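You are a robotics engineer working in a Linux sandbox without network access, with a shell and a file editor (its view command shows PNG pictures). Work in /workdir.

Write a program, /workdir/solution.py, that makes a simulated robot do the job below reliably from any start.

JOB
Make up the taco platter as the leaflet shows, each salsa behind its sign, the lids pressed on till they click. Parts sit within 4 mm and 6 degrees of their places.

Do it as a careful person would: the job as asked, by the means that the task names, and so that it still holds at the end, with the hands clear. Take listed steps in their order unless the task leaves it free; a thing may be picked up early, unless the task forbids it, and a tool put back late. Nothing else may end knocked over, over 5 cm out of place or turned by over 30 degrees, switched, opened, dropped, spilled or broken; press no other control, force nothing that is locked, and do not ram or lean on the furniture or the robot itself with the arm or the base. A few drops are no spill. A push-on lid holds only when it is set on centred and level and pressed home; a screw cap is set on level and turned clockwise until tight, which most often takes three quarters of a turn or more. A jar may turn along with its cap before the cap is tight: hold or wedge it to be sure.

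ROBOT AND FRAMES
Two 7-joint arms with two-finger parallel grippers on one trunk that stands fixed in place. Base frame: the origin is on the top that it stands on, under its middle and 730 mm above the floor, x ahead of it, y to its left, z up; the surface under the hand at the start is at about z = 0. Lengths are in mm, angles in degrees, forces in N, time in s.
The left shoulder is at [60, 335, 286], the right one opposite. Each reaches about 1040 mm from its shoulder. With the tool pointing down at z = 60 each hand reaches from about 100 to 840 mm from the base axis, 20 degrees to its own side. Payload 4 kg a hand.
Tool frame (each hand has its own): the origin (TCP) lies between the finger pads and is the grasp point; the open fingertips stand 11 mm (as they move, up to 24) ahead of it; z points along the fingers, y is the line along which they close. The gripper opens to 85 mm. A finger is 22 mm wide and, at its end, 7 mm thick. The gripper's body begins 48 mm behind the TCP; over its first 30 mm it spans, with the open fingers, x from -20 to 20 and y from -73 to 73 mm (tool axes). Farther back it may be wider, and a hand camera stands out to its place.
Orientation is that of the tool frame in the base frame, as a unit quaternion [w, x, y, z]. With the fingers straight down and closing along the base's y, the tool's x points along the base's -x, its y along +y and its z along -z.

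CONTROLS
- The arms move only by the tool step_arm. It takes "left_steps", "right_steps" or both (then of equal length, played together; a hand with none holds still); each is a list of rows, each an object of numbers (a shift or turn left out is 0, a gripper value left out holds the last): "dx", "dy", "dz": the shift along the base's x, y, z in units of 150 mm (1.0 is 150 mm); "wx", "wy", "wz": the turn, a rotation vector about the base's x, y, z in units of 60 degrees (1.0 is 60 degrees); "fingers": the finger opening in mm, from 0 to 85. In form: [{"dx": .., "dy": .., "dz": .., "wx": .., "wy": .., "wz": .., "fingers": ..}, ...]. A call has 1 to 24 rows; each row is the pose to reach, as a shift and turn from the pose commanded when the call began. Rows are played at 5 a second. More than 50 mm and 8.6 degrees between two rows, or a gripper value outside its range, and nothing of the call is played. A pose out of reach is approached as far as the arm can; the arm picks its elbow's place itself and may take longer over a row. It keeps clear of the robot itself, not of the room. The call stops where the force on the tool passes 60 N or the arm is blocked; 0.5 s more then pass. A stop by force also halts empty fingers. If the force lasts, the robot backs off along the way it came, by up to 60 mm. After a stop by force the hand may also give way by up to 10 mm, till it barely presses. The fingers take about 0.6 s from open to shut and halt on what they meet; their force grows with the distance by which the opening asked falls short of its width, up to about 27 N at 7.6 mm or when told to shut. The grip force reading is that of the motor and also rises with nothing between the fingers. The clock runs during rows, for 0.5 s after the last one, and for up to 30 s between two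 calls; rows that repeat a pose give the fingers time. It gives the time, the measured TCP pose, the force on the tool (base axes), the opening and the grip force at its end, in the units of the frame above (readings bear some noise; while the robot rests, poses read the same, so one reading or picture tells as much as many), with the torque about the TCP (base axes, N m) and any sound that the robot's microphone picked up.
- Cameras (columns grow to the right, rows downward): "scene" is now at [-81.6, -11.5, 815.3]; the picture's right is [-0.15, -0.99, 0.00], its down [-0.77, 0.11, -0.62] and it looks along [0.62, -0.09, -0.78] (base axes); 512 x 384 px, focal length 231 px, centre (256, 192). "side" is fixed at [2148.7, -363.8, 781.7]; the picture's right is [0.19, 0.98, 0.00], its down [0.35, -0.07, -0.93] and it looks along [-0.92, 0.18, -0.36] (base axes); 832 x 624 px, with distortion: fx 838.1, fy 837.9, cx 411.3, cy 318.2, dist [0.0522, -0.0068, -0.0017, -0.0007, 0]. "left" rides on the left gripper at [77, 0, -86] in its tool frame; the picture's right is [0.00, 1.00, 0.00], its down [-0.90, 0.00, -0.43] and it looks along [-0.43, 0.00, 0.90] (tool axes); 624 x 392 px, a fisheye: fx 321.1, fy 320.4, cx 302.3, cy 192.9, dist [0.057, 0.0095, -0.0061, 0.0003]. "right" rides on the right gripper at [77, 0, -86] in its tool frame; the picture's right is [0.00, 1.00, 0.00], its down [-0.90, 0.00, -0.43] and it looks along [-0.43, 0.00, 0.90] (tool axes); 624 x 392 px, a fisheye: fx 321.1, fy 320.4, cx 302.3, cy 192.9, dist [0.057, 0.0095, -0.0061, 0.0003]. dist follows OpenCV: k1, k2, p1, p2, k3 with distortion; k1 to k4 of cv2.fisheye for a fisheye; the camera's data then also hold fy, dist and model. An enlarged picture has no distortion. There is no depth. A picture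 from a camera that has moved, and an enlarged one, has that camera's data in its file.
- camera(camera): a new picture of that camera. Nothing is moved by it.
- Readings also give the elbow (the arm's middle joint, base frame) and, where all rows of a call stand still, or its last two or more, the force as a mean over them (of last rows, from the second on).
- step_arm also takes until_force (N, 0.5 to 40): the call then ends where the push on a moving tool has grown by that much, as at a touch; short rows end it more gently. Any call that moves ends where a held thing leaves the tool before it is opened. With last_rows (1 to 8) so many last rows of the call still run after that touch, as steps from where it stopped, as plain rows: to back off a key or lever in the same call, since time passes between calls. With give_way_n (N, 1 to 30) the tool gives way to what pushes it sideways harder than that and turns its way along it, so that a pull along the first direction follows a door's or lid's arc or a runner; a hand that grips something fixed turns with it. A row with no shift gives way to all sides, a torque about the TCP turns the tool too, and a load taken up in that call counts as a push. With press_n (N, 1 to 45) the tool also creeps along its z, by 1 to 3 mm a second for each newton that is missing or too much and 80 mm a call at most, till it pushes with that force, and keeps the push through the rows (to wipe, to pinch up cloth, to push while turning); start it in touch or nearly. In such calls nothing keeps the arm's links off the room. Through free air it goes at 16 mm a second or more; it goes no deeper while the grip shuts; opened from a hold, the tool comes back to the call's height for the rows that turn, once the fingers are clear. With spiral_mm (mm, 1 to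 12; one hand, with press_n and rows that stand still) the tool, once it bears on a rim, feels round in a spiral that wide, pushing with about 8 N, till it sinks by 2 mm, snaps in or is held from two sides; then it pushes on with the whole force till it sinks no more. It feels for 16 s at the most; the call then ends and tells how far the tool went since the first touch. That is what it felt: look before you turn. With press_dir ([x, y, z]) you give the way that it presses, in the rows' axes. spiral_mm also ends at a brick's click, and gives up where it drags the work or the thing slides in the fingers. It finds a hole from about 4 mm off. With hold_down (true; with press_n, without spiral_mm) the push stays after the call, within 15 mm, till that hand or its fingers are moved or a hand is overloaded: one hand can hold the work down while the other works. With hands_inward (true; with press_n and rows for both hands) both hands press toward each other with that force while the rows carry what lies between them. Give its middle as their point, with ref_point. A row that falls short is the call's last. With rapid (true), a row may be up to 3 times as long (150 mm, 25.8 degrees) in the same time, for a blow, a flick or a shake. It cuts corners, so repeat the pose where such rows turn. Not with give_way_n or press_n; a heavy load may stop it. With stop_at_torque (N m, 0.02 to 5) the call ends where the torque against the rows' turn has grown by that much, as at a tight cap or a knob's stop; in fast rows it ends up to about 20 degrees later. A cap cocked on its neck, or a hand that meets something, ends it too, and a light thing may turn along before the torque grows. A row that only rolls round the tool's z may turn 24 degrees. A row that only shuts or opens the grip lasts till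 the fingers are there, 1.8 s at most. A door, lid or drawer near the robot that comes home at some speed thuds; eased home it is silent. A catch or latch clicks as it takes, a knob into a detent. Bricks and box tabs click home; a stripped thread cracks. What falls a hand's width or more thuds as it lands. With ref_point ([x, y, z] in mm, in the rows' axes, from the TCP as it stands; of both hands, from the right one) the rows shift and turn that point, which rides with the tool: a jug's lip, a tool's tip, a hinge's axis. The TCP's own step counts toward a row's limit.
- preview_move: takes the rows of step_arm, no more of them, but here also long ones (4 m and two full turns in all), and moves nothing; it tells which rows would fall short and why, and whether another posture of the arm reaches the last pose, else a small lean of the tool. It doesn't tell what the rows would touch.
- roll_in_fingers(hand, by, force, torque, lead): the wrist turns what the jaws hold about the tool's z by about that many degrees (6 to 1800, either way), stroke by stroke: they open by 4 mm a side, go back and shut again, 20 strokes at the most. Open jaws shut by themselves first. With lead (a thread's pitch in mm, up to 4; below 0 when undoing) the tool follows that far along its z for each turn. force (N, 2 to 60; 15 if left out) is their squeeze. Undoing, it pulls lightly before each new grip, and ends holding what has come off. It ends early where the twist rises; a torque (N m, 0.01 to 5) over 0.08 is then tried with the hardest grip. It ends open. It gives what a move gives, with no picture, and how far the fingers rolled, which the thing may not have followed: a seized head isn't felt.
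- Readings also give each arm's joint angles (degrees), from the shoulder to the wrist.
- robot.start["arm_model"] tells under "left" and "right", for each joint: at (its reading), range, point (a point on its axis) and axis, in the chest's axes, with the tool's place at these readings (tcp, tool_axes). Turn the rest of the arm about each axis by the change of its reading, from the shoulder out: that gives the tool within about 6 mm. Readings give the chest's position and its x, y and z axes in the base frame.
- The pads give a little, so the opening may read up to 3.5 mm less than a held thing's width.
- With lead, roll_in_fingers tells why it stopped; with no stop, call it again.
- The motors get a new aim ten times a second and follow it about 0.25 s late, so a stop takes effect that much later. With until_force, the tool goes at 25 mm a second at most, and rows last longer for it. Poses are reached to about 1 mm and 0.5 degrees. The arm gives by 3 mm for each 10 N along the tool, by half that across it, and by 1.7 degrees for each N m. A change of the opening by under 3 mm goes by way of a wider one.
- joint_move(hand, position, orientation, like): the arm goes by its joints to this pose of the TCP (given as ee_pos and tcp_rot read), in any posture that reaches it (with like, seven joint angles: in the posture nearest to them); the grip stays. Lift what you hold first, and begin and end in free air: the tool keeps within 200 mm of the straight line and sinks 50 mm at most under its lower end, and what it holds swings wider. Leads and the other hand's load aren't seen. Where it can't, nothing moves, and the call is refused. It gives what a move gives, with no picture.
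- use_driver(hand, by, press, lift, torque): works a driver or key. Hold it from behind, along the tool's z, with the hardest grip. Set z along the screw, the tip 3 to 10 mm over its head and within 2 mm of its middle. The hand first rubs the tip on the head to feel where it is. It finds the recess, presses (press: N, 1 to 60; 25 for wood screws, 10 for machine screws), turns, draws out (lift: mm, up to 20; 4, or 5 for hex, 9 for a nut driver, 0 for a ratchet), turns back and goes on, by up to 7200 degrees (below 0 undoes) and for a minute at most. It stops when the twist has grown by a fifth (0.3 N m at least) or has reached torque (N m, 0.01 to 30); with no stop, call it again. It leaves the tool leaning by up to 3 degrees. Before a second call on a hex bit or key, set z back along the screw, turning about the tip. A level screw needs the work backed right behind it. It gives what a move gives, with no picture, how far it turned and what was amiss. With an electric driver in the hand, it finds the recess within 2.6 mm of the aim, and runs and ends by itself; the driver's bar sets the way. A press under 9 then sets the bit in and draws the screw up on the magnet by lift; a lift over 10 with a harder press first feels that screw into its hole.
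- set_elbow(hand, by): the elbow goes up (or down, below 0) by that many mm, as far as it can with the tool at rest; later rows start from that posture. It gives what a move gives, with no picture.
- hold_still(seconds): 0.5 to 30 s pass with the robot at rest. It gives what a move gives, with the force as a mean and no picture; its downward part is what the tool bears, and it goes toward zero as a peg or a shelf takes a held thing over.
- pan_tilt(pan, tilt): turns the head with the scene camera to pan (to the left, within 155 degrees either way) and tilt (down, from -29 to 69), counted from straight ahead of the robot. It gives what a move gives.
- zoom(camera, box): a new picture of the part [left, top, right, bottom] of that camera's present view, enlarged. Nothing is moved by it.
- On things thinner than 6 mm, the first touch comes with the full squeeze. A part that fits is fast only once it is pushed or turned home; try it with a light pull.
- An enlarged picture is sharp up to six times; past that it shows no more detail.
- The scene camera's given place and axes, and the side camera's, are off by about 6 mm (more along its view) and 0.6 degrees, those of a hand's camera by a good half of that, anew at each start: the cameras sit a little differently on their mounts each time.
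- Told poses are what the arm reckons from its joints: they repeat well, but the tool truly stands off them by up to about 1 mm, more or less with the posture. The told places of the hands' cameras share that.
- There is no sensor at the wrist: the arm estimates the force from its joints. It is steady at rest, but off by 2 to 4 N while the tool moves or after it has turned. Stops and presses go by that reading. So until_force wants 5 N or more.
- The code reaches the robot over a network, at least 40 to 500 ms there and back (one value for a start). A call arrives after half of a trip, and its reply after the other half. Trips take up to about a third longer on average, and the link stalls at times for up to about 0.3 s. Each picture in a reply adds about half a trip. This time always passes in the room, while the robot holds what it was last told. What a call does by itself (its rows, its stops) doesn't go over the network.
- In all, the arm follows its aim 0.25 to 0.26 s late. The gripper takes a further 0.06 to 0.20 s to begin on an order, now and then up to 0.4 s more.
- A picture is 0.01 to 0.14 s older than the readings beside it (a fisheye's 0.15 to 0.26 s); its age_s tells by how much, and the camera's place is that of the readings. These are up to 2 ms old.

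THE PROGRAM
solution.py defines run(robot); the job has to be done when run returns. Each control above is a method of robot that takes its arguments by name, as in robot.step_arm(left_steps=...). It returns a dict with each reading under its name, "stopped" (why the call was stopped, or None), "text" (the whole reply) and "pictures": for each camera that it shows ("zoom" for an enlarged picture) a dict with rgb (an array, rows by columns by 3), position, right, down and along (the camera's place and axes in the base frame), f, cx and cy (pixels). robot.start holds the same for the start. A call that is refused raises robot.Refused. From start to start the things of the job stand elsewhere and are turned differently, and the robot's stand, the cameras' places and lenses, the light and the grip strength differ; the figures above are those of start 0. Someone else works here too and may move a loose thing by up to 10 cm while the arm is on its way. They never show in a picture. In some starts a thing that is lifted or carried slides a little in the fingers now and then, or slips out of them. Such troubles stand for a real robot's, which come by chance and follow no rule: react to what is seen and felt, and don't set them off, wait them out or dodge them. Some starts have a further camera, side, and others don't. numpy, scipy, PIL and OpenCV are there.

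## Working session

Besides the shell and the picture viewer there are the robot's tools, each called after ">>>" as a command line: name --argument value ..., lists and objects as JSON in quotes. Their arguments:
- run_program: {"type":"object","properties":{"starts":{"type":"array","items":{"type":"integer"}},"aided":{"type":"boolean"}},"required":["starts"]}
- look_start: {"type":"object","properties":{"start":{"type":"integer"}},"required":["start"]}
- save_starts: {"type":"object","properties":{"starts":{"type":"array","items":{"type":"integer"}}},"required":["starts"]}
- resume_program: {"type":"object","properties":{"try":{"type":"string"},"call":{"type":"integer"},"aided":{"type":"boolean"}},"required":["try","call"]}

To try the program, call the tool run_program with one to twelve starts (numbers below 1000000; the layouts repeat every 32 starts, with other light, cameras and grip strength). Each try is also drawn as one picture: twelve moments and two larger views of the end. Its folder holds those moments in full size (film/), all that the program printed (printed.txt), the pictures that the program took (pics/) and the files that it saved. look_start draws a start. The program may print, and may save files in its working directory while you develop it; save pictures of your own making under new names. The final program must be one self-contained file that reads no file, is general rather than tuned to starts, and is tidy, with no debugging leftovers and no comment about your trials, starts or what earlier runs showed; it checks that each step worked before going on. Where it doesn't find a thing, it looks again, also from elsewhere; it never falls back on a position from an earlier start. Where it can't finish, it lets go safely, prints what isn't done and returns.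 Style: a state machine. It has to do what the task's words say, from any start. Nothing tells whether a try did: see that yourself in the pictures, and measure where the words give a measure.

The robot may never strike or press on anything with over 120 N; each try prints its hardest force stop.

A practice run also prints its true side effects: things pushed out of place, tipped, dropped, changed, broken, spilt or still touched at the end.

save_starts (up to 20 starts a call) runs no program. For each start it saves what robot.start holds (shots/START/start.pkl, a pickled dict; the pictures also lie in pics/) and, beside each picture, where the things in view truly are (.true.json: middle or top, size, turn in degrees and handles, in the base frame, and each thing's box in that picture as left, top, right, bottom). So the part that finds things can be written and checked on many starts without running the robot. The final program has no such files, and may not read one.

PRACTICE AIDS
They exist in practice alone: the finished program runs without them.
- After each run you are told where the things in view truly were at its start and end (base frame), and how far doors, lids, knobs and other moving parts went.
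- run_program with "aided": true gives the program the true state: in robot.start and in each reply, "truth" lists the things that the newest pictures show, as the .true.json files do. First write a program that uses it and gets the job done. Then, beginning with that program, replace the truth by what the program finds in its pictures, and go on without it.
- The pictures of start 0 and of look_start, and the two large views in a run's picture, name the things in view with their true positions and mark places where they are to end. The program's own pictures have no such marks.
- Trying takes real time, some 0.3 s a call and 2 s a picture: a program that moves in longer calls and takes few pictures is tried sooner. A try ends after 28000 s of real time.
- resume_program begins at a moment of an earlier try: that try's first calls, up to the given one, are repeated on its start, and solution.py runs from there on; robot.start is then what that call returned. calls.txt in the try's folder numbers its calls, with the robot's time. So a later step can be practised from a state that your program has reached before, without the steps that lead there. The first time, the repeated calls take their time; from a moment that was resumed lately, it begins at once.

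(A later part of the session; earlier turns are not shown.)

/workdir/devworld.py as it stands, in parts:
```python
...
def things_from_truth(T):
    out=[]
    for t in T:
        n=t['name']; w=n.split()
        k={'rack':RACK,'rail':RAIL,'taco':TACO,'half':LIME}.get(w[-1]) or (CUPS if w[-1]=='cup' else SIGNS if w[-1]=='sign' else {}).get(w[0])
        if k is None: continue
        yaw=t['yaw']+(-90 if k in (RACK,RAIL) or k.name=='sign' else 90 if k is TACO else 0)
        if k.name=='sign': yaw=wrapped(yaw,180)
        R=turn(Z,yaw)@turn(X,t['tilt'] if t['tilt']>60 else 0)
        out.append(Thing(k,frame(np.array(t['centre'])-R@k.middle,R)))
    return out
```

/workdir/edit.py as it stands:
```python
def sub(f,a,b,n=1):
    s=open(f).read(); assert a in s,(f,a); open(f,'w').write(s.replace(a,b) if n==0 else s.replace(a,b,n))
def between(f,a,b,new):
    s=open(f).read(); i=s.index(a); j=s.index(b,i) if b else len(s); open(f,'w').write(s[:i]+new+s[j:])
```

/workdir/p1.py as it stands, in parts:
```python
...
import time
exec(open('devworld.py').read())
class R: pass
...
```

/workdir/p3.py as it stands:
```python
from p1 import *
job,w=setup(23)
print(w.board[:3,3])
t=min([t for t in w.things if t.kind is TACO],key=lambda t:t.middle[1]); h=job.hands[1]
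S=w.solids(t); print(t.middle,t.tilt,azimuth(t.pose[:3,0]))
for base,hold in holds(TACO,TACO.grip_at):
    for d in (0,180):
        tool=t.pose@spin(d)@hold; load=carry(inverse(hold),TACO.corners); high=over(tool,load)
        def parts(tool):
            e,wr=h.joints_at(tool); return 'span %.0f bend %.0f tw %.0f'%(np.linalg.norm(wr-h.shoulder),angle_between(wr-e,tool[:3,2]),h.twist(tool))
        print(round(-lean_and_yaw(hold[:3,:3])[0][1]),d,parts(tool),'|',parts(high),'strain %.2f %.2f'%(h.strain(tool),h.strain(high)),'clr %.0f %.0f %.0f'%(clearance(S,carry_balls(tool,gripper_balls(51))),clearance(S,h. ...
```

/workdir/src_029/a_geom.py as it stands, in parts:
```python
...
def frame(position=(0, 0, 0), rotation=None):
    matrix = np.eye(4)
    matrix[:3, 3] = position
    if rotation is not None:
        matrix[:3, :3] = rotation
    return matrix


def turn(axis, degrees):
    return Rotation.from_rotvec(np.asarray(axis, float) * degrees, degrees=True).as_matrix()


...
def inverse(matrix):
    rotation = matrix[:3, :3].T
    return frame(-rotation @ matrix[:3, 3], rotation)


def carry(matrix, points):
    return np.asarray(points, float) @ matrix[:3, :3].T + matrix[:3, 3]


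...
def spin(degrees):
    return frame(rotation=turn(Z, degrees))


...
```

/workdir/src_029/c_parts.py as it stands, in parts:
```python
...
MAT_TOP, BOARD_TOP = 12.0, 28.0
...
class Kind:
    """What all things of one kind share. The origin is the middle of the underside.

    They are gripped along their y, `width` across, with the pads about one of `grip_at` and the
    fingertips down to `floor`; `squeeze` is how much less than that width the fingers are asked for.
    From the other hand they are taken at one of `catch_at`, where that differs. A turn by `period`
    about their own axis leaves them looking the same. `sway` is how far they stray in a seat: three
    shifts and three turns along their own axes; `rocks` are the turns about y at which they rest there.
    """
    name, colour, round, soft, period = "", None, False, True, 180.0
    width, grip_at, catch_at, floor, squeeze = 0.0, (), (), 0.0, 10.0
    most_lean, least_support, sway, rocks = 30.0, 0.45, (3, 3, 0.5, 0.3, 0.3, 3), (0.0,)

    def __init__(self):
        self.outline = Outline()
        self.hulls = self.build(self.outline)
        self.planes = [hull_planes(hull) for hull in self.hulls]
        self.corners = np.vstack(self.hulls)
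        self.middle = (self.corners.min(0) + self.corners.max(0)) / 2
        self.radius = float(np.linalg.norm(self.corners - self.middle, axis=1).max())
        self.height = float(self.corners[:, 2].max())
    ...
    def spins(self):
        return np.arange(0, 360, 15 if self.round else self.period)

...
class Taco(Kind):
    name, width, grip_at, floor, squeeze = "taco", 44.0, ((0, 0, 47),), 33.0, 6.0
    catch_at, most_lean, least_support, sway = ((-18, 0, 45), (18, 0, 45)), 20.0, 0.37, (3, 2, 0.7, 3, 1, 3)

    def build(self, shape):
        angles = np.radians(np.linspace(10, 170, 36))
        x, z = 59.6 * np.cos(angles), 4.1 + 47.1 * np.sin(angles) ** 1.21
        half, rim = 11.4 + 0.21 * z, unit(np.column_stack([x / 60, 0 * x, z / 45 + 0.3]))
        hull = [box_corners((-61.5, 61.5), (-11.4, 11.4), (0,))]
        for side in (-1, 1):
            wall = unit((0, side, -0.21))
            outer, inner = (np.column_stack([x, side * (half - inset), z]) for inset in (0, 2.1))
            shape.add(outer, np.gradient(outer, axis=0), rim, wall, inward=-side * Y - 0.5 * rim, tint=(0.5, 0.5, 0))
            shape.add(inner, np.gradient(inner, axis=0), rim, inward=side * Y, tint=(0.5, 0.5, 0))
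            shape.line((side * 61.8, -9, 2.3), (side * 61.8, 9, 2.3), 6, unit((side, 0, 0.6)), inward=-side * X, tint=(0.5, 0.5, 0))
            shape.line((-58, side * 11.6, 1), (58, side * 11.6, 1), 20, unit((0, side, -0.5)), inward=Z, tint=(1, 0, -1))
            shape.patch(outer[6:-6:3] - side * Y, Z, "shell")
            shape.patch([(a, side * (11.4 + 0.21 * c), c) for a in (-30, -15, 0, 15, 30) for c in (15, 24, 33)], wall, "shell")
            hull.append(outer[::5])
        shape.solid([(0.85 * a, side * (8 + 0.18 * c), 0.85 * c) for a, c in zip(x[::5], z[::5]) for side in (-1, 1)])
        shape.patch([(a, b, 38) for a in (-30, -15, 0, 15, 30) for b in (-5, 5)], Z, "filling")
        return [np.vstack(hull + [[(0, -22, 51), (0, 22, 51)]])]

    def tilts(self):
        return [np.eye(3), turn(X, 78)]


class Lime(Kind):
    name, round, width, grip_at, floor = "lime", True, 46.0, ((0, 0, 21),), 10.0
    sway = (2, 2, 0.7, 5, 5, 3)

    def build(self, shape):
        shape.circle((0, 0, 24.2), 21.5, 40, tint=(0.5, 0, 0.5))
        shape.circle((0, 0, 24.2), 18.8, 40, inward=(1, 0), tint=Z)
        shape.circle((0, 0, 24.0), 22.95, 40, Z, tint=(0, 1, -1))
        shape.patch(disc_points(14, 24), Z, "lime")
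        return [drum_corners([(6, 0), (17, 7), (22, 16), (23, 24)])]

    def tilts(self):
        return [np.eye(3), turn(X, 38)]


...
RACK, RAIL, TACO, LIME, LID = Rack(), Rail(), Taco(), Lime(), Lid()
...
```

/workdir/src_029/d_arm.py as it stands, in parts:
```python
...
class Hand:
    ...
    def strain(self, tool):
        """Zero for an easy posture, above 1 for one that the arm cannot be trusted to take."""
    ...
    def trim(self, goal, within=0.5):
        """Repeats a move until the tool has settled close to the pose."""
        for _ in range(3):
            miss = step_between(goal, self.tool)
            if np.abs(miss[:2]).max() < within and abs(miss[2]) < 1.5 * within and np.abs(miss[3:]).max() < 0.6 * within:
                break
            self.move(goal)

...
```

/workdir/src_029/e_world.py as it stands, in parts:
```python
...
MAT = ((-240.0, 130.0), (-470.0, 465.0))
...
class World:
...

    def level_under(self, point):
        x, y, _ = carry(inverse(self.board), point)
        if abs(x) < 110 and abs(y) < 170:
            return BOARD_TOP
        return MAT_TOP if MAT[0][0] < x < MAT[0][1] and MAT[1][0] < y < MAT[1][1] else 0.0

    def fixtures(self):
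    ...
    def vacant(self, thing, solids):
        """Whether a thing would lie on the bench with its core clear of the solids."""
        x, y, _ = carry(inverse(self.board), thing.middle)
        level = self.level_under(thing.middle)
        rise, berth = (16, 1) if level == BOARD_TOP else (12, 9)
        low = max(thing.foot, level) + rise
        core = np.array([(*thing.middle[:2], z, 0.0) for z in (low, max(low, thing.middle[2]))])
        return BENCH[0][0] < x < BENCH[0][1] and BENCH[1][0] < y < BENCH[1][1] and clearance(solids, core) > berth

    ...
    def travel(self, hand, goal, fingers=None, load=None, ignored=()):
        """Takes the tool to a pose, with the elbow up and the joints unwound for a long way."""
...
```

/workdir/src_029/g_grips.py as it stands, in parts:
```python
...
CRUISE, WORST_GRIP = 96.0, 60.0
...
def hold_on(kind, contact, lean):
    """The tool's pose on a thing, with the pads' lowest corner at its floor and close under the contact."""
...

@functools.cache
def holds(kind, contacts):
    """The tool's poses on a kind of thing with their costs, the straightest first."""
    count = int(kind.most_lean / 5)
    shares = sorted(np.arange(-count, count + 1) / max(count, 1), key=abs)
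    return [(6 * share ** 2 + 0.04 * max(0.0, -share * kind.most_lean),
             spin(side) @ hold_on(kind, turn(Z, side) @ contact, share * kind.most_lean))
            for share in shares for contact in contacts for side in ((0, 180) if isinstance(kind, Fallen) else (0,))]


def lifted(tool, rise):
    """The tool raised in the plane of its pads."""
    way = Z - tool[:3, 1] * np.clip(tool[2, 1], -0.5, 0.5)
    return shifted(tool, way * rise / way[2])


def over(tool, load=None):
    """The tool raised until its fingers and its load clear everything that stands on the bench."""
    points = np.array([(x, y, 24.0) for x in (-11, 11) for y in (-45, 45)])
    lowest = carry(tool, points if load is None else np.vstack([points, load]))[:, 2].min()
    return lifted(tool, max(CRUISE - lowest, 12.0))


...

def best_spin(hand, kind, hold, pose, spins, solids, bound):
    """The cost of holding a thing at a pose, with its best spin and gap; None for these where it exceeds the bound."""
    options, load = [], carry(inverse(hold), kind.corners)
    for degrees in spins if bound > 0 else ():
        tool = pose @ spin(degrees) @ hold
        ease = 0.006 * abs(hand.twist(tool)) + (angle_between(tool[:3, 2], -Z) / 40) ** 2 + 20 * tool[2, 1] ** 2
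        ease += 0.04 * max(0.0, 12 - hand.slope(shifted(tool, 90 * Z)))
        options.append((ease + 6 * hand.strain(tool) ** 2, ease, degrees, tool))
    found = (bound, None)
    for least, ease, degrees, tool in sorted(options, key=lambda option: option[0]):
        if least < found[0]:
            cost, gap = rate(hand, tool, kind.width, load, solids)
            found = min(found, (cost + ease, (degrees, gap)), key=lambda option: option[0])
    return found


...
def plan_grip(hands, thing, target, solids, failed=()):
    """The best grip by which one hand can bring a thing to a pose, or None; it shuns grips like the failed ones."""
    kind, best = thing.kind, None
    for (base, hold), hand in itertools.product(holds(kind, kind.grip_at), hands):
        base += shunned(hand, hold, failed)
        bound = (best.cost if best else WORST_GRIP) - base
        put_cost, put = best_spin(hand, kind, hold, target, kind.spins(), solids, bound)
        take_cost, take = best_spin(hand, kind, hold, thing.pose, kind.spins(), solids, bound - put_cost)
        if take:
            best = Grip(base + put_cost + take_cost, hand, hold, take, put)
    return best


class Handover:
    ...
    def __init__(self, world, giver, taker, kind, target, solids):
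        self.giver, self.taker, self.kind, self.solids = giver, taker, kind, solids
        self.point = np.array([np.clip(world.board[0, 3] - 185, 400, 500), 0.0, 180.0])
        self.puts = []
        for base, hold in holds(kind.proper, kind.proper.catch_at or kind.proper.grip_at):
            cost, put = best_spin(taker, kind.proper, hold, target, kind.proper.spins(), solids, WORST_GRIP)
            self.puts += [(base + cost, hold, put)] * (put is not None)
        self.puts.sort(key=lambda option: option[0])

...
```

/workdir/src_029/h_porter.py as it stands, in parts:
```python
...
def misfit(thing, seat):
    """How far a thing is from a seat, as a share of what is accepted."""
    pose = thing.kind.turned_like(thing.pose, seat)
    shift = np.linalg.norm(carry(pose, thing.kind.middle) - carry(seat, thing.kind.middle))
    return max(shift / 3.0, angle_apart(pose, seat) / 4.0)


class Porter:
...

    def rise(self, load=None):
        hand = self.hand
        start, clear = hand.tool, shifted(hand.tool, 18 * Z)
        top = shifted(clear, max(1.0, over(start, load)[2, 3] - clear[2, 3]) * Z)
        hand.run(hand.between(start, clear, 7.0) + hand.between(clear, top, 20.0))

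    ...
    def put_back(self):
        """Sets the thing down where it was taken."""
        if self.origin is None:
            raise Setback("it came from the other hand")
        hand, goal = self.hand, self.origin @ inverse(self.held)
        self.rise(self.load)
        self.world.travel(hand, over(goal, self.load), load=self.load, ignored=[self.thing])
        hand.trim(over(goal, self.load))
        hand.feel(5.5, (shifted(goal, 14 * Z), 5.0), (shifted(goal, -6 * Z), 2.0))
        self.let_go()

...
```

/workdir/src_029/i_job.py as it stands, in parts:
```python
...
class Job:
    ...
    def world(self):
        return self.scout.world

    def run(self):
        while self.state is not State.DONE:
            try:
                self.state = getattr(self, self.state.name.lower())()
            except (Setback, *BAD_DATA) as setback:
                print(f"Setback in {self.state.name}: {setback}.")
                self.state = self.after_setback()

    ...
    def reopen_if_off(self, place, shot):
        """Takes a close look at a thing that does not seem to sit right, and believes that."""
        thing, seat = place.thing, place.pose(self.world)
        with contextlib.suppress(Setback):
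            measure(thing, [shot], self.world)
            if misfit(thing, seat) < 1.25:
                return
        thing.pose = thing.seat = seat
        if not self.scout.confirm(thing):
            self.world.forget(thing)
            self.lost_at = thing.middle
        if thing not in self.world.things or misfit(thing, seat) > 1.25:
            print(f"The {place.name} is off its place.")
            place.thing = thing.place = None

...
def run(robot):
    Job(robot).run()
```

```bash
cd /workdir && for s in 60 48; do echo == $s; awk '/CHOOSE.*red sign/{p=1} p' runs/029_start$s/dbg.txt | grep -v "^TAKE\|^APPROACH\|^PUT\|^RELEASE\|width" | cut -c1-150; done | head -150
```

```text
== 60
CHOOSE @ 370 t 700 red sign cpu 0.5
  measure 372 red sign [-0.7  0.4 -0.   0.  -0.  -0.9] merit 0.54 | red salsa sign d=[-0.4  2.3 -0.1] tilt 0.0/0
  measure 375 red sign [ 0.4 -0.7 -0.  -0.  -0.  -0. ] merit 0.53 | red salsa sign d=[-0.   1.7 -0.1] tilt 0.0/0
  grip left lean 37.0 cost 7.3 0.0 0.0 9.0 9.0 stopover
  load 382 [ 0.2  0.1 -0.7 -0.3 -0.2  0. ] sup 0.96 | red salsa sign d=[ 0.9  0.9 -0.6] tilt 0.6/0
  place [-0.2 -1.1 -0.  -0.  -0.   0. ] [ 0.92 93.  ]
  load 384 [-0.  0. -0. -0. -0. -0.] sup 0.95 | red salsa sign d=[1.1 2.  0.1] tilt 0.2/0
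  place [-0.1 -0.8  0.  -0.  -0.   0. ] [ 0.77 93.  ]
  seated [ 0.2 -0.6 -0.2] [0.  0.6 0.2] [ 0.2 -0.6 -0.2]  True
  measure 388 red sign [ 0.  -0.5 -0.   0.  -7.6  0. ] merit 0.52 | red salsa sign d=[ 0.2  1.6 -0.2] tilt 7.6/9
CHOOSE @ 388 t 732 red sign cpu 0.1
  measure 391 red sign [ 0.   0.2  0.  -0.   0.7 -0.1] merit 0.53 | red salsa sign d=[ 0.6  2.6 -0.2] tilt 6.9/9
  measure 394 red sign [ 0.  -0.2 -0.  -0.  -0.  -0. ] merit 0.50 | red salsa sign d=[ 0.6  2.4 -0.2] tilt 6.9/9
  grip right lean 21.0 cost 3.8 0.0 0.0 9.0 9.0 red sign
  load 404 [ 0.7  0.3 -0.9 -0.1 -1.  -0.1] sup 0.92 | red salsa sign d=[ 1.1  1.9 -1.3] tilt 1.1/2
  place [-0.2 -0.5  0.2 -0.  -0.  -0.1] [  0.94 135.  ]
  load 408 [ 0.   0.1  0.   0.1 -0.1  0. ] sup 0.94 | red salsa sign d=[ 1.6  2.6 -1.1] tilt 0.0/0
  place [-0.2 -0.3  0.1 -0.  -0.  -0.1] [ 0.79 87.  ]
  seated [ 0.3 -0.  -1.2] [-0.4  2.   1.7] [ 0.3 -0.  -1.2]  True
  measure 412 red sign [ 0.  -0.  -0.  -0.   0.9 -0. ] merit 0.52 | red salsa sign d=[1.1 2.6 0.1] tilt 0.9/0
CHOOSE @ 412 t 772 green sign cpu 0.2
  measure 415 green sign [ 0.4 -0.7 -0.   0.  -0.   0.1] merit 0.53 | green salsa sign d=[-0.3  1.7 -0.1] tilt 0.0/0
  measure 418 green sign [ 0.1 -0.5 -0.  -0.  -0.  -0. ] merit 0.52 | green salsa sign d=[-0.2  1.2 -0.1] tilt 0.0/0
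  grip left lean 37.0 cost 14.4 0.0 0.0 9.0 9.0 green sign
  load 425 [ 0.2  0.1  0.  -0.1  0.1  0. ] sup 0.88 | green salsa sign d=[0.6 1.  0.1] tilt 0.3/0
  place [-0.3 -1.   0.1 -0.  -0.   0. ] [ 0.75 95.  ]
  load 427 [-0.   0.1 -0.  -0.1  0.   0. ] sup 0.85 | green salsa sign d=[ 1.6  0.9 -0.6] tilt 0.1/0
  place [-0.1 -1.1  0.1 -0.   0.   0.1] [ 0.54 88.  ]
  seated [ 0.1 -0.3  0.4] [0.4 0.  1.8] [ 0.1 -0.3  0.4]  True
  measure 432 green sign [ 0.  -0.2 -0.   0.  -7.8  0. ] merit 0.50 | green salsa sign d=[ 0.5  1.6 -0.1] tilt 7.8/9
CHOOSE @ 432 t 810 green sign cpu 0.1
  measure 436 green sign [ 0.  -0.3 -0.  -0.   0.6 -0.1] merit 0.52 | green salsa sign d=[ 0.8  2.4 -0.2] tilt 7.2/9
  measure 439 green sign [ 0.  -0.1 -0.  -0.  -0.1 -0. ] merit 0.51 | green salsa sign d=[ 0.8  2.3 -0.2] tilt 7.4/9
  grip right lean 26.0 cost 6.0 0.0 0.0 6.0 6.0 green sign
  load 446 [ 0.8  0.1 -0.8 -0.2 -0.4  0. ] sup 0.69 | green salsa sign d=[ 1.2  1.4 -0.3] tilt 0.7/1
  place [ 0.2 -0.6  0.1 -0.  -0.  -0.2] [  0.88 103.  ]
  load 448 [ 0.1  0.   0.  -0.  -0.1  0. ] sup 0.94 | green salsa sign d=[ 1.7  2.4 -0.6] tilt 0.3/1
  place [ 0.3 -0.1  0.2 -0.  -0.1 -0.1] [  0.6 109. ]
  seated [-0.3  0.3 -1.1] [-1.1 -0.4  0.1] [-0.3  0.3 -1.1]  True
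  measure 452 green sign [ 0.   0.5 -0.  -0.   0.4 -0.1] merit 0.42 | green salsa sign d=[1.  2.2 0.2] tilt 0.3/0
CHOOSE @ 452 t 847 orange sign cpu 0.1
  measure 455 orange sign [ 0.4 -0.2 -0.1 -0.   0.   1. ] merit 0.54 | orange salsa sign d=[ 0.1  2.3 -0.1] tilt 0.0/0
  measure 458 orange sign [ 0.  -1.1  0.  -0.  -0.  -0. ] merit 0.52 | orange salsa sign d=[ 0.1  1.2 -0. ] tilt 0.0/0
  grip left lean 37.0 cost 7.3 0.0 0.0 9.0 9.0 orange sign
  load 466 [-0.1  0.1 -0.1 -0.  -0.1 -0. ] sup 0.97 | orange salsa sign d=[ 1.4  1.  -0.6] tilt 0.2/0
  place [-0.1 -1.  -0.2 -0.   0.   0.1] [ 0.73 90.  ]
  load 468 [-0.   0.  -0.1 -0.   0.  -0. ] sup 0.97 | orange salsa sign d=[0.9 1.1 0.3] tilt 0.2/0
  place [-0.3 -0.9 -0.2 -0.   0.   0.1] [ 0.62 88.  ]
  seated [-0.2 -0.5  0.2] [1.  0.  2.7] [-0.2 -0.5  0.2]  True
  measure 473 orange sign [ 0.  -0.3 -0.   0.   3.2 -0. ] merit 0.54 | orange salsa sign d=[ 1.2  1.7 -0.2] tilt 3.2/4
CHOOSE @ 473 t 885 white sign cpu 0.1
  measure 475 white sign [ 0.2 -1.1 -0.   0.   0.   0. ] merit 0.54 | white salsa sign d=[-0.5  2.1 -0.1] tilt 0.0/0
  measure 478 white sign [ 0.2 -0.9  0.  -0.  -0.  -0. ] merit 0.50 | white salsa sign d=[-0.2  1.2 -0. ] tilt 0.0/0
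  grip left lean 32.0 cost 4.8 0.0 0.0 9.0 9.0 white sign
  load 488 [ 0.3  0.1 -0.  -0.1  0.2  0. ] sup 0.98 | white salsa sign d=[ 0.6  1.4 -0.2] tilt 0.4/0
  place [-0.1 -1.  -0.   0.  -0.   0.2] [ 0.86 99.  ]
  load 493 [ 0.1  0.  -0.  -0.  -0.  -0. ] sup 0.99 | white salsa sign d=[0.9 1.  0.2] tilt 0.1/0
  place [ 0.  -1.   0.1  0.   0.   0.2] [ 0.66 67.  ]
  seated [-0.1  0.1  0.3] [-1.4 -1.5  2.2] [-0.1  0.1  0.3]  True
  measure 497 white sign [ 0.   0.4 -0.  -0.   0.3  0.1] merit 0.54 | white salsa sign d=[1.1 2.3 0.1] tilt 0.3/0
CHOOSE @ 497 t 924 None cpu 0.0
INSPECT @ 497 t 924
  measure 500 taco [ 0.2 -0.1  0.2 -0.2  0.2 -0.1] merit 0.42 | beef taco d=[ 1.3  2.4 -0.6] tilt 0.1/0
  measure 500 taco [-0.1  0.3 -0.2  0.1  0.2 -0. ] merit 0.44 | beef taco d=[ 1.9  1.6 -0.8] tilt 0.1/0
  measure 500 red sign [ 0.   0.2  0.   0.  -0.2  0.1] merit 0.34 | red salsa sign d=[ 1.2  3.1 -0. ] tilt 0.7/0
  measure 500 green sign [ 0.  -0.   0.  -0.   0.3 -0. ] merit 0.35 | green salsa sign d=[ 0.8  2.3 -0. ] tilt 0.6/0
  measure 503 taco [ 0.   0.  -0.2  0.3  0.2 -0. ] merit 0.36 | beef taco d=[ 0.8  1.3 -0.9] tilt 0.3/0
  measure 503 lime [-0.3  0.4  0.   0.8  0.2 -0. ] merit 0.52 | lime half d=[1.1 2.4 0.1] tilt 0.8/0
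  measure 503 lime [-0.2  0.1 -0.   0.5  0.   0. ] merit 0.52 | lime half d=[1.  2.2 0.1] tilt 0.5/0
  measure 503 orange sign [-0.   0.2 -0.   0.   0.3  0.1] merit 0.50 | orange salsa sign d=[ 1.6  2.8 -0. ] tilt 3.5/4
  measure 503 white sign [-0.  -0.5  0.   0.   0.3  0. ] merit 0.36 | white salsa sign d=[ 1.1  2.8 -0. ] tilt 0.6/0
FINISH @ 503 t 940
== 48
CHOOSE @ 383 t 789 red sign cpu 0.1
  measure 385 red sign [ 0.2  0.3  0.   0.  -0.  -0.2] merit 0.53 | red salsa sign d=[ 0.1  0.  -0.1] tilt 0.0/0
  measure 388 red sign [ 0.6  0.3 -0.1  0.  -0.  -0. ] merit 0.51 | red salsa sign d=[ 0.8  0.4 -0.1] tilt 0.0/0
  grip left lean 21.0 cost 3.0 0.0 0.0 9.0 9.0 red sign
  load 395 [-0.3  0.  -0.3  0.   0.1 -0.1] sup 0.92 | red salsa sign d=[-0.1 -0.2 -0.6] tilt 0.2/0
  place [-0.1 -0.3 -0.  -0.   0.  -0.1] [  0.96 132.  ]
  load 397 [-0.1  0.  -0.2  0.  -0.  -0. ] sup 0.93 | red salsa sign d=[ 0.5 -0.1 -1.2] tilt 0.2/0
  place [ 0.  -0.4 -0.1 -0.   0.  -0.1] [ 0.79 88.  ]
  seated [ 0.5 -0.2 -0.6] [-1.2  0.2  0.3] [ 0.5 -0.2 -0.6]  True
  measure 401 red sign [-0.  -0.5 -0.   0.  -7.5  0. ] merit 0.48 | red salsa sign d=[-0.4 -0.7 -0.3] tilt 7.5/9
CHOOSE @ 401 t 824 red sign cpu 0.0
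  measure 404 red sign [0.  0.1 0.  0.  0.5 0. ] merit 0.51 | red salsa sign d=[-0.2 -0.2 -0.2] tilt 7.0/9
  measure 407 red sign [-0.   0.2 -0.  -0.  -0.3  0. ] merit 0.37 | red salsa sign d=[-0.4 -0.  -0.3] tilt 7.3/9
  grip right lean -0.0 cost 0.3 0.0 0.0 9.0 9.0 red sign
  load 417 [ 0.3  0.  -0.2  0.  -0.2 -0. ] sup 0.93 | red salsa sign d=[ 0.3  0.3 -0.1] tilt 0.3/1
  place [ 0.5  0.5  0.5 -0.   0.   0.1] [  0.71 149.  ]
  load 420 [ 0.1  0.  -0.1  0.  -0.3 -0. ] sup 0.92 | red salsa sign d=[ 0.   0.2 -0.7] tilt 0.2/1
  place [ 0.3  0.1  0.4 -0.1  0.1  0.1] [ 0.7 94. ]
  seated [-0.6  0.1 -0.6] [0.1 1.5 1.2] [-0.6  0.1 -0.6]  True
  measure 424 red sign [-0.   0.1 -0.1 -0.  -4.4 -0.1] merit 0.43 | red salsa sign d=[1.1 0.4 0.2] tilt 4.4/5
CHOOSE @ 424 t 866 red sign cpu 0.0
  measure 426 red sign [ 0.1  0.4  0.1 -0.   0.2  0.1] merit 0.54 | red salsa sign d=[ 0.9  0.7 -0.1] tilt 4.2/5
  measure 429 red sign [-0.1 -0.2 -0.1  0.   0.5 -0. ] merit 0.43 | red salsa sign d=[ 1.   0.4 -0.1] tilt 3.7/5
  grip right lean -0.0 cost 0.2 0.0 0.0 9.0 9.0 red sign
  load 436 [-0.5  0.  -0.   0.   0.   0. ] sup 0.94 | red salsa sign d=[-0.3  0.1 -0.3] tilt 0.2/1
  place [ 0.1  0.   0.2 -0.   0.1  0. ] [  0.73 149.  ]
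  load 441 [-0.1  0.  -0.1  0.  -0.1  0. ] sup 0.93 | red salsa sign d=[-0.   0.2 -0.9] tilt 0.1/1
  place [ 0.1  0.4  0.3 -0.1  0.1  0. ] [ 0.71 97.  ]
  seated [-0.2  0.5 -0.8] [-0.3 -0.9 -0.6] [-0.2  0.5 -0.8]  True
  measure 446 red sign [-0.1  0.7 -0.   0.   0.9  0.1] merit 0.47 | red salsa sign d=[-0.1  0.2  0.2] tilt 1.0/0
CHOOSE @ 446 t 902 green sign cpu 0.1
  measure 449 green sign [-1.4 -0.7 -2.2  0.   1.3  0. ] merit 0.48 | green salsa sign d=[-0.7  0.3 -2.2] tilt 1.3/0
  measure 452 green sign [-0.7  0.   0.4 -0.   0.4 -0. ] merit 0.44 | green salsa sign d=[-1.2  0.3 -1.8] tilt 1.7/0
  grip left lean -11.0 cost 4.5 0.0 180.0 9.0 6.0 green sign
  load 460 [ 0.1  0.1  0.2 -0.1 -0.2 -0. ] sup 0.86 | green salsa sign d=[ 2.3  0.1 -0.6] tilt 0.5/2
  place [ 0.7 -0.1  0.2 -0.  -0.  -0. ] [ 0.83 93.  ]
  load 462 [-0.1 -0.   0.2 -0.  -0.1  0. ] sup 0.54 | green salsa sign d=[ 2.  -0.1 -1.4] tilt 0.1/2
  place [ 0.4 -0.   0.1  0.  -0.  -0. ] [ 0.85 40.  ]
  seated [ 0.9  0.1 -0.8] [ 1.9 -0.9 -0.1] [ 0.9  0.1 -0.8]  True
  measure 468 green sign [-0.  -0.  -0.1 -0.   7.2  0. ] merit 0.31 | green salsa sign d=[ 1.5  0.1 -0.2] tilt 7.2/9
CHOOSE @ 468 t 945 green sign cpu 0.2
  measure 472 green sign [-0.   0.1  0.1  0.   0.3  0. ] merit 0.52 | green salsa sign d=[ 1.2  0.3 -0.2] tilt 7.5/9
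  measure 475 green sign [-0.1  0.1 -0.1 -0.   0.6  0. ] merit 0.39 | green salsa sign d=[ 1.4  0.4 -0.3] tilt 8.2/9
  grip right lean 11.0 cost 3.4 0.0 0.0 6.0 6.0 green sign
  load 483 [-1.6  0.2 -0.6  0.2  1.8 -0. ] sup 0.89 | green salsa sign d=[-0.7  0.1 -0.5] tilt 2.0/1
  place [-0.2  0.4  0.3 -0.  -0.   0.1] [  0.89 123.  ]
  load 485 [ 0.   0.  -0.   0.  -0.2  0. ] sup 0.90 | green salsa sign d=[-0.9 -0.2 -1.2] tilt 0.4/1
  place [-0.2  0.1  0.1 -0.  -0.   0.1] [ 0.7 98. ]
  seated [ 0.1  0.  -0.9] [-1.  -1.4  2.6] [ 0.1  0.  -0.9]  True
  measure 490 green sign [-0.   0.1 -0.  -0.   1.   0. ] merit 0.47 | green salsa sign d=[-0.5  0.3  0. ] tilt 1.0/0
CHOOSE @ 490 t 988 orange sign cpu 0.1
  measure 493 orange sign [ 0.4  1.  -0.   0.  -0.  -0.1] merit 0.54 | orange salsa sign d=[ 0.6  0.5 -0.1] tilt 0.0/0
  measure 496 orange sign [-0.  -0.2 -0.2  0.   0.  -0. ] merit 0.48 | orange salsa sign d=[ 0.5  0.3 -0.2] tilt 0.0/0
  grip left lean 5.0 cost 1.4 0.0 0.0 9.0 6.0 orange sign
  load 503 [-0.5  0.1 -0.2  0.   0.2 -0. ] sup 0.95 | orange salsa sign d=[-0.5 -0.4 -1.3] tilt 0.3/0
  place [-0.1 -0.4 -0.5 -0.   0.   0. ] [  0.86 163.  ]
  load 506 [-0.1  0.  -0.2  0.   0.1 -0. ] sup 0.97 | orange salsa sign d=[ 0.  -0.4 -1.3] tilt 0.2/0
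  place [-0.1 -0.2 -0.4 -0.   0.   0. ] [  0.8 117. ]
  seated [ 0.2  0.4 -0.2] [ 0.7 -0.7  0.9] [ 0.2  0.4 -0.2]  True
  measure 510 orange sign [ 0.   0.3 -0.  -0.   0.7 -0.1] merit 0.51 | orange salsa sign d=[-0.6 -0.7 -0.4] tilt 0.7/0
CHOOSE @ 510 t 1027 white sign cpu 0.1
  measure 512 white sign [ 0.2 -0.1 -0.  -0.  -0.   0. ] merit 0.54 | white salsa sign d=[ 0.1  0.4 -0.1] tilt 0.0/0
  measure 515 white sign [ 0.4 -0.2 -0.3 -0.   0.  -0. ] merit 0.49 | white salsa sign d=[ 0.6  0.1 -0.3] tilt 0.0/0
  grip left lean -0.0 cost 1.3 0.0 0.0 9.0 6.0 white sign
  load 522 [-0.6  0.1 -0.1 -0.   0.1 -0. ] sup 0.86 | white salsa sign d=[ 0.4 -0.2  0.1] tilt 0.3/0
  place [-0.2 -0.1 -0.4 -0.   0.1  0. ] [  0.71 184.  ]
  load 524 [-0.3 -0.1 -0.3  0.   0.2  0. ] sup 0.94 | white salsa sign d=[-0.2  0.3 -0.8] tilt 0.4/0
  place [-0.3 -0.  -0.3 -0.   0.1  0. ] [  0.59 100.  ]
  seated [ 0.3 -0.1  0.1] [ 0.4 -0.5  0.9] [ 0.3 -0.1  0.1]  True
  measure 529 white sign [-0.   0.1 -0.   0.   0.8 -0. ] merit 0.31 | white salsa sign d=[ 0.1  0.3 -0.4] tilt 0.8/0
CHOOSE @ 529 t 1062 None cpu 0.0
INSPECT @ 529 t 1062
  measure 532 taco [ 0.2  0.1 -0.1 -0.2 -0.1 -0.1] merit 0.52 | beef taco d=[ 0.2 -0.2 -0.8] tilt 0.3/0
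  measure 532 taco [ 0.3  0.6  0.7  0.3  0.3 -0.1] merit 0.39 | beef taco d=[ 0.2  0.2 -0.1] tilt 0.3/0
  measure 532 red sign [ 0.1  0.4  0.  -0.   0.1 -0. ] merit 0.51 | red salsa sign d=[-0.2  0.2 -0. ] tilt 1.0/0
  measure 532 green sign [ 0.1 -0.2  0.   0.  -0.  -0. ] merit 0.52 | green salsa sign d=[-0.3  0.  -0. ] tilt 1.0/0
```

```bash
cd /workdir && cat edit.py && python - <<'E'
from edit import *
g='src/g_grips.py'
sub(g,'''def best_spin(hand, kind, hold, pose, spins, solids, bound):
    """The cost of holding a thing at a pose, with its best spin and gap; None for these where it exceeds the bound."""
    options, load = [], carry(inverse(hold), kind.corners)
''','''def best_spin(hand, kind, hold, pose, spins, solids, bound, laden=False):
    """The cost of holding a thing at a pose, with its best spin and gap; None for these where it exceeds the bound."""
    options, load = [], carry(inverse(hold), kind.corners) if laden else None
''')
sub(g,"best_spin(hand, kind, hold, target, kind.spins(), solids, bound)","best_spin(hand, kind, hold, target, kind.spins(), solids, bound, laden=True)")
sub(g,"kind.proper.spins(), solids, WORST_GRIP)","kind.proper.spins(), solids, WORST_GRIP, laden=True)")
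h='src/h_porter.py'
sub(h,'''    def rise(self, load=None):
        hand = self.hand
''','''    def rise(self, load=None):
        """Goes straight up till all is clear of the bench, or as far as the arm reaches."""
        hand = self.hand
''')
sub(h,"hand.run(hand.between(start, clear, 7.0) + hand.between(clear, top, 20.0))","""limit = max(1.0, hand.strain(clear))
        hand.run(hand.between(start, clear, 7.0) + [pose for pose in hand.between(clear, top, 16.0) if hand.strain(pose) <= limit])""")
sub(h,'''        self.world.travel(hand, over(goal, self.load), load=self.load, ignored=[self.thing])
        hand.trim(over(goal, self.load))
''','''        self.world.travel(hand, over(goal), load=self.load, ignored=[self.thing])
        hand.trim(over(goal))
''')
sub('src/c_parts.py',"    sway = (2, 2, 0.7, 5, 5, 3)\n","    most_lean, sway = 45.0, (2, 2, 0.7, 5, 5, 3)\n")
e='src/e_world.py'
sub(e,'''    def level_under(self, point):
        x, y, _ = carry(inverse(self.board), point)
        if abs(x) < 110 and abs(y) < 170:
            return BOARD_TOP
        return MAT_TOP if MAT[0][0] < x < MAT[0][1] and MAT[1][0] < y < MAT[1][1] else 0.0
''','''    def level_under(self, point, margin=0.0):
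        """The height of what a thing rests on at a point, with the mat taken as wider by a margin."""
        x, y, _ = carry(inverse(self.board), point)
        if abs(x) < 110 and abs(y) < 170:
            return BOARD_TOP
        return MAT_TOP if all(low - margin < value < high + margin for value, (low, high) in zip((x, y), MAT)) else 0.0
''')
sub(e,"level = self.level_under(thing.middle)\n","level = self.level_under(thing.middle, 8.0)\n")
sub('src/i_job.py',"misfit(thing, seat) < 1.25","misfit(thing, seat) < 1.1")
sub('src/i_job.py',"misfit(thing, seat) > 1.25","misfit(thing, seat) > 1.1")
sub('devworld.py',"R=turn(Z,yaw)@turn(X,t['tilt'] if t['tilt']>60 else 0)","R=turn(Z,yaw)@turn(X,t['tilt']) if t['tilt']>60 else turn(X,t['tilt']*(k is LIME or k is TACO))@turn(Z,yaw)")
E
(python p1.py 14 23 30 3 0 21 19 7 & python p1.py 28 11 15 17 24 31 20 13; wait)
```

```text
def sub(f,a,b,n=1):
    s=open(f).read(); assert a in s,(f,a); open(f,'w').write(s.replace(a,b) if n==0 else s.replace(a,b,n))
def between(f,a,b,new):
    s=open(f).read(); i=s.index(a); j=s.index(b,i) if b else len(s); open(f,'w').write(s[:i]+new+s[j:])
28 [715. -75.] lid:L26/8 sig:L37/7>[99. 37.] sig:L37/15 12
14 [ 665. -125.] lim:R-40/9 sig:L26/4>[ 99. 111.] sig:L-37/15 13
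11 [565. -25.]  10
23 [ 665. -125.] taco:NONE lim:R-40/9 sig:L26/3>[ 99. 111.] sig:L-37/14 16
15 [615. -75.] sig:L37/10 11
17 [624. -44.]  8
30 [ 665. -125.] cup:L-5/8H(3 l11 tw-63/-12) sig:L26/3>[ 99. 111.] sig:L-37/14 13
24 [665.  25.]  10
3 [715. -75.] lid:L26/8 sig:L37/7>[99. 37.] sig:L37/14 10
31 [679. -41.] sig:L37/12 sig:L-32/10 9
0 [629. -89.] sig:L37/12 sig:L-32/9 12
20 [626.  74.]  10
21 [617. -77.] sig:L32/11 sig:L-32/8 9
13 [665. -25.] tac:R10/15H(5 l-10 tw-6/19) sig:L42/10 sig:L-32/9 10
19 [615. -75.] sig:L37/10 9
7 [615. -75.] sig:L37/10 7
```

```bash
cd /workdir && sed -i 's/high=over(tool,load)/high=over(tool)/; s/rate(h,tool,TACO.width,load,S)/rate(h,tool,TACO.width,None,S)/' p3.py && cat >> p3.py <<'E'
import glob
for f in sorted(glob.glob('runs/029_start55/in0*_m*.pkl'))[-3:]:
    k,b,seat,ids,board,others=pickle.load(open(f,'rb')); print(f,k,b[:3,3].round(1),b[:3,2].round(3),b[:3,0].round(3),b[:3,1].round(3))
E
python p3.py
```

```text
[ 665. -125.   28.]
[ 710. -613.   34.] 8.000000000815339 -117.22730839265563
0 0 span 733 bend 95 tw -90 | span 746 bend 104 tw -90 strain 1.12 1.43 clr -41 -22 -24 (inf, 0.0)
0 180 span 733 bend 95 tw 90 | span 746 bend 104 tw 90 strain 1.12 1.43 clr -10 -22 -24 (inf, 0.0)
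-5 0 span 733 bend 95 tw -88 | span 745 bend 104 tw -88 strain 1.11 1.41 clr -48 -47 -48 (inf, 0.0)
-5 180 span 734 bend 97 tw 87 | span 747 bend 104 tw 88 strain 1.14 1.45 clr 14 2 1 (inf, 0.0)
5 0 span 734 bend 97 tw -93 | span 747 bend 104 tw -92 strain 1.14 1.45 clr -33 2 1 (inf, 0.0)
5 180 span 733 bend 95 tw 92 | span 745 bend 104 tw 92 strain 1.11 1.41 clr -35 -47 -48 (inf, 0.0)
-10 0 span 733 bend 95 tw -87 | span 745 bend 104 tw -87 strain 1.12 1.41 clr -59 -71 -72 (inf, 0.0)
-10 180 span 736 bend 100 tw 85 | span 749 bend 104 tw 85 strain 1.19 1.49 clr 33 15 14 (inf, 0.0)
10 0 span 736 bend 100 tw -95 | span 749 bend 104 tw -95 strain 1.19 1.49 clr -24 15 14 (inf, 0.0)
10 180 span 733 bend 95 tw 93 | span 745 bend 104 tw 93 strain 1.12 1.41 clr -59 -71 -72 (inf, 0.0)
-15 0 span 734 bend 97 tw -85 | span 745 bend 104 tw -85 strain 1.14 1.41 clr -82 -94 -96 (inf, 0.0)
-15 180 span 738 bend 100 tw 83 | span 751 bend 104 tw 83 strain 1.24 1.55 clr 33 8 7 (inf, 0.0)
15 0 span 738 bend 100 tw -97 | span 751 bend 104 tw -97 strain 1.24 1.55 clr -15 8 7 (inf, 0.0)
15 180 span 734 bend 97 tw 95 | span 745 bend 104 tw 95 strain 1.14 1.41 clr -82 -94 -96 (inf, 0.0)
-20 0 span 735 bend 100 tw -83 | span 746 bend 104 tw -83 strain 1.18 1.43 clr -105 -117 -118 (inf, 0.0)
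-20 180 span 741 bend 101 tw 81 | span 754 bend 105 tw 82 strain 1.32 1.61 clr 33 0 3 (inf, 0.0)
20 0 span 741 bend 101 tw -99 | span 754 bend 105 tw -98 strain 1.32 1.61 clr -5 0 3 (inf, 0.0)
20 180 span 735 bend 100 tw 97 | span 746 bend 104 tw 97 strain 1.18 1.43 clr -105 -117 -118 (inf, 0.0)
runs/029_start55/in0298_m99.pkl ('taco', None) [ 710.5 -610.2    8.2] [-0.004 -0.154  0.988] [0.463 0.876 0.139] [-0.886  0.458  0.068]
runs/029_start55/in0313_m99.pkl ('taco', None) [ 710.5 -610.3    7.5] [ 0.001 -0.146  0.989] [0.463 0.877 0.129] [-0.886  0.458  0.068]
runs/029_start55/in0327_m99.pkl ('taco', None) [ 710.5 -610.5    7.5] [ 0.002 -0.146  0.989] [0.463 0.877 0.128] [-0.886  0.458  0.069]
```

```bash
cd /workdir && python - <<'E'
from edit import *
g='src/g_grips.py'
between(g,'@functools.cache\ndef holds','def lifted','''@functools.cache
def holds(kind, contacts, rolls=(0.0,)):
    """The tool's poses on a kind of thing with their costs, the straightest first."""
    count, found = int(kind.most_lean / 5), []
    shares = np.arange(-count, count + 1) / max(count, 1)
    for share, contact, roll, side in itertools.product(shares, contacts, rolls, (0, 180) if isinstance(kind, Fallen) else (0,)):
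        lean, contact = share * kind.most_lean, turn(Z, side) @ contact
        rolled = frame(contact, turn(X, roll)) @ frame(-contact)
        found.append((6 * share ** 2 + 0.04 * max(0.0, -lean) + abs(roll), spin(side) @ rolled @ hold_on(kind, contact, lean)))
    return sorted(found, key=lambda option: option[0])


''')
sub(g,"itertools.product(holds(kind, kind.grip_at), hands)","itertools.product(holds(kind, kind.grip_at, kind.rolls), hands)")
c='src/c_parts.py'
sub(c,'''    From the other hand they are taken at one of `catch_at`, where that differs. A turn by `period`
    about their own axis leaves them looking the same. `sway` is how far they stray in a seat: three
    shifts and three turns along their own axes; `rocks` are the turns about y at which they rest there.
''','''    The tool may lean about y by up to `most_lean`, and about x by one of `rolls`. From the other hand
    they are taken at one of `catch_at`, where that differs. A turn by `period` about their own axis
    leaves them looking the same. `sway` is how far they stray in a seat: three shifts and three turns
    along their own axes; `rocks` are the turns about y at which they rest there.
''')
sub(c,"    most_lean, least_support, sway, rocks = 30.0, 0.45, (3, 3, 0.5, 0.3, 0.3, 3), (0.0,)\n","    most_lean, rolls = 30.0, (0.0,)\n    least_support, sway, rocks = 0.45, (3, 3, 0.5, 0.3, 0.3, 3), (0.0,)\n")
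sub(c,"    catch_at, most_lean, least_support, sway = ((-18, 0, 45), (18, 0, 45)), 20.0, 0.37, (3, 2, 0.7, 3, 1, 3)\n","    catch_at, most_lean, rolls = ((-18, 0, 45), (18, 0, 45)), 20.0, (0.0, -5.0, 5.0, -9.0, 9.0)\n    least_support, sway = 0.37, (3, 2, 0.7, 3, 1, 3)\n")
E
(python p1.py 14 23 30 7 & python p1.py 17 24 31 26 29; wait); python build.py harness.py t_job.py; grep -n "^CHOOSE.*taco 3" runs/029_start55/dbg.txt | head -2;  grep -n "^CHOOSE.*lime 2" runs/029_start46/dbg.txt | head -2; ls runs
```

```text
17 [624. -44.]  5
14 [ 665. -125.] lim:R-40/9 sig:L26/4>[ 99. 111.] sig:L-37/15 7
24 [665.  25.]  6
23 [ 665. -125.] tac:R-5/14 lim:R-40/9 sig:L26/3>[ 99. 111.] sig:L-37/14 9
31 [679. -41.] sig:L37/12 sig:L-32/10 5
26 [665. -25.] tac:R15/12H(5 l-10 tw-6/24) sig:L42/10 sig:L-32/9 6
30 [ 665. -125.] cup:L-5/8H(3 l11 tw-63/-12) sig:L26/3>[ 99. 111.] sig:L-37/14 8
7 [615. -75.] sig:L37/10 5
29 [565. -25.] tac:R10/10H(3 l-5 tw-15/21) 7
2482 lines
127:CHOOSE @ 195 t 370 taco 3 cpu 1.7
136:CHOOSE @ 210 t 398 taco 3 cpu 1.7
114:CHOOSE @ 191 t 333 lime 2 cpu 0.3
124:CHOOSE @ 201 t 353 lime 2 cpu 0.3
023_start35
023_start38
023_start44
023_start45
023_start50
023_start62
025_start44
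026_start44
027_start45
028_start62
029_start46
029_start48
029_start55
029_start60
029_start67
029_start76
```

>>> resume_program --try "029_start55" --call 195 --aided true

```text
start 55: the program ran to its end; ended at 1071 s after 387 calls; force stops 0; side effects: none; picture: runs/030_start55/film.png
truly, at the start (base frame, mm): serving board middle [665.0, -125.0, 28.0], turned 90.0 degrees; steel taco rack middle [392.0, -466.0, 26.0], turned -150.0 degrees; black salsa rail middle [480.0, -125.0, 19.0], turned 90.0 degrees; beef taco middle [710.0, -614.0, 34.0], turned 153.0 degrees; beef taco middle [705.0, -445.0, 38.0], turned 90.0 degrees; beef taco middle [705.0, -365.0, 38.0], turned 90.0 degrees; lime half middle [576.0, -599.0, 16.0], turned 47.0 degrees; lime half middle [612.0, -524.0, 24.0], turned -88.0 degrees; red salsa cup middle [643.0, 120.0, 33.0], turned 173.0 degrees; red salsa sign middle [650.0, 290.0, 34.0], turned 90.0 degrees; green salsa cup middle [790.0, 352.0, 27.0], turned -48.0 degrees; green salsa sign middle [500.0, 290.0, 34.0], turned 90.0 degrees; orange salsa cup middle [666.0, 384.0, 21.0], turned 67.0 degrees; orange salsa sign middle [725.0, 290.0, 34.0], turned 90.0 degrees; white salsa cup middle [538.0, 376.0, 21.0], turned 152.0 degrees; white salsa sign middle [575.0, 290.0, 34.0], turned 90.0 degrees
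truly, at the end (base frame, mm): serving board middle [665.0, -125.0, 28.0], turned 90.0 degrees; steel taco rack middle [617.0, -167.0, 44.0], turned -90.0 degrees; black salsa rail middle [718.0, -125.0, 35.0], turned 90.0 degrees; beef taco middle [617.0, -233.0, 57.0], turned 90.0 degrees; beef taco middle [616.0, -167.0, 57.0], turned 90.0 degrees; beef taco middle [617.0, -100.0, 57.0], turned 90.0 degrees; lime half middle [585.0, 3.0, 40.0], turned 103.0 degrees; lime half middle [647.0, 2.0, 40.0], turned -43.0 degrees; red salsa cup middle [719.0, -237.0, 49.0], turned 143.0 degrees; red salsa sign middle [765.0, -236.0, 50.0], turned 90.0 degrees; green salsa cup middle [718.0, -162.0, 49.0], turned -141.0 degrees; green salsa sign middle [765.0, -162.0, 50.0], turned -90.0 degrees; orange salsa cup middle [719.0, -87.0, 49.0], turned -52.0 degrees; orange salsa sign middle [764.0, -89.0, 50.0], turned 90.0 degrees; white salsa cup middle [717.0, -14.0, 49.0], turned 31.0 degrees; white salsa sign middle [764.0, -14.0, 50.0], turned 90.0 degrees
restored 0.5 /workdir/runs/029_start55/ck_369.9_469.9_-166.8.pkl [ 370.1  470.  -166.6]
The taco is off its place and is set anew.
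lid of the red cup @ 378: Setback in TAKE: the lid is not in the grip.
The platter is made up.
t 1071 calls 582 cpu 48 real 1087 MB 193
```

>>> resume_program --try "029_start46" --call 191 --aided true

```text
start 46: the program ran to its end; ended at 878 s after 303 calls; force stops 0; side effects: none; picture: runs/031_start46/film.png
truly, at the start (base frame, mm): serving board middle [665.0, -125.0, 28.0], turned 90.0 degrees; steel taco rack middle [454.0, -549.0, 28.0], turned 116.0 degrees; black salsa rail middle [480.0, -125.0, 19.0], turned 90.0 degrees; beef taco middle [705.0, -525.0, 38.0], turned 90.0 degrees; beef taco middle [705.0, -445.0, 38.0], turned 90.0 degrees; beef taco middle [705.0, -365.0, 38.0], turned 90.0 degrees; lime half middle [612.0, -599.0, 16.0], turned -3.0 degrees; lime half middle [599.0, -521.0, 24.0], turned -10.0 degrees; red salsa cup middle [540.0, 381.0, 21.0], turned -175.0 degrees; red salsa sign middle [650.0, 290.0, 34.0], turned 90.0 degrees; green salsa cup middle [708.0, 390.0, 21.0], turned 172.0 degrees; green salsa sign middle [500.0, 290.0, 34.0], turned 90.0 degrees; orange salsa cup middle [779.0, 283.0, 33.0], turned 102.0 degrees; orange salsa sign middle [725.0, 290.0, 34.0], turned 90.0 degrees; white salsa cup middle [702.0, 195.0, 33.0], turned -90.0 degrees; white salsa sign middle [575.0, 290.0, 34.0], turned 90.0 degrees
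truly, at the end (base frame, mm): serving board middle [665.0, -125.0, 28.0], turned 90.0 degrees; steel taco rack middle [617.0, -167.0, 44.0], turned 90.0 degrees; black salsa rail middle [718.0, -124.0, 35.0], turned 90.0 degrees; beef taco middle [617.0, -233.0, 57.0], turned 90.0 degrees; beef taco middle [616.0, -167.0, 57.0], turned 90.0 degrees; beef taco middle [617.0, -100.0, 57.0], turned 90.0 degrees; lime half middle [585.0, 4.0, 40.0], turned 59.0 degrees; lime half middle [647.0, 3.0, 40.0], turned 35.0 degrees; red salsa cup middle [718.0, -235.0, 49.0], turned 95.0 degrees; red salsa sign middle [765.0, -236.0, 50.0], turned 90.0 degrees; green salsa cup middle [718.0, -161.0, 49.0], turned 68.0 degrees; green salsa sign middle [764.0, -162.0, 50.0], turned -90.0 degrees; orange salsa cup middle [718.0, -86.0, 49.0], turned 72.0 degrees; orange salsa sign middle [765.0, -88.0, 50.0], turned 90.0 degrees; white salsa cup middle [717.0, -13.0, 49.0], turned -105.0 degrees; white salsa sign middle [765.0, -14.0, 50.0], turned 90.0 degrees
restored 0.5 /workdir/runs/029_start46/ck_333.4_470.1_2.9.pkl [333.7 470.3   2.9]
The platter is made up.
t 878 calls 494 cpu 39 real 859 MB 194
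```

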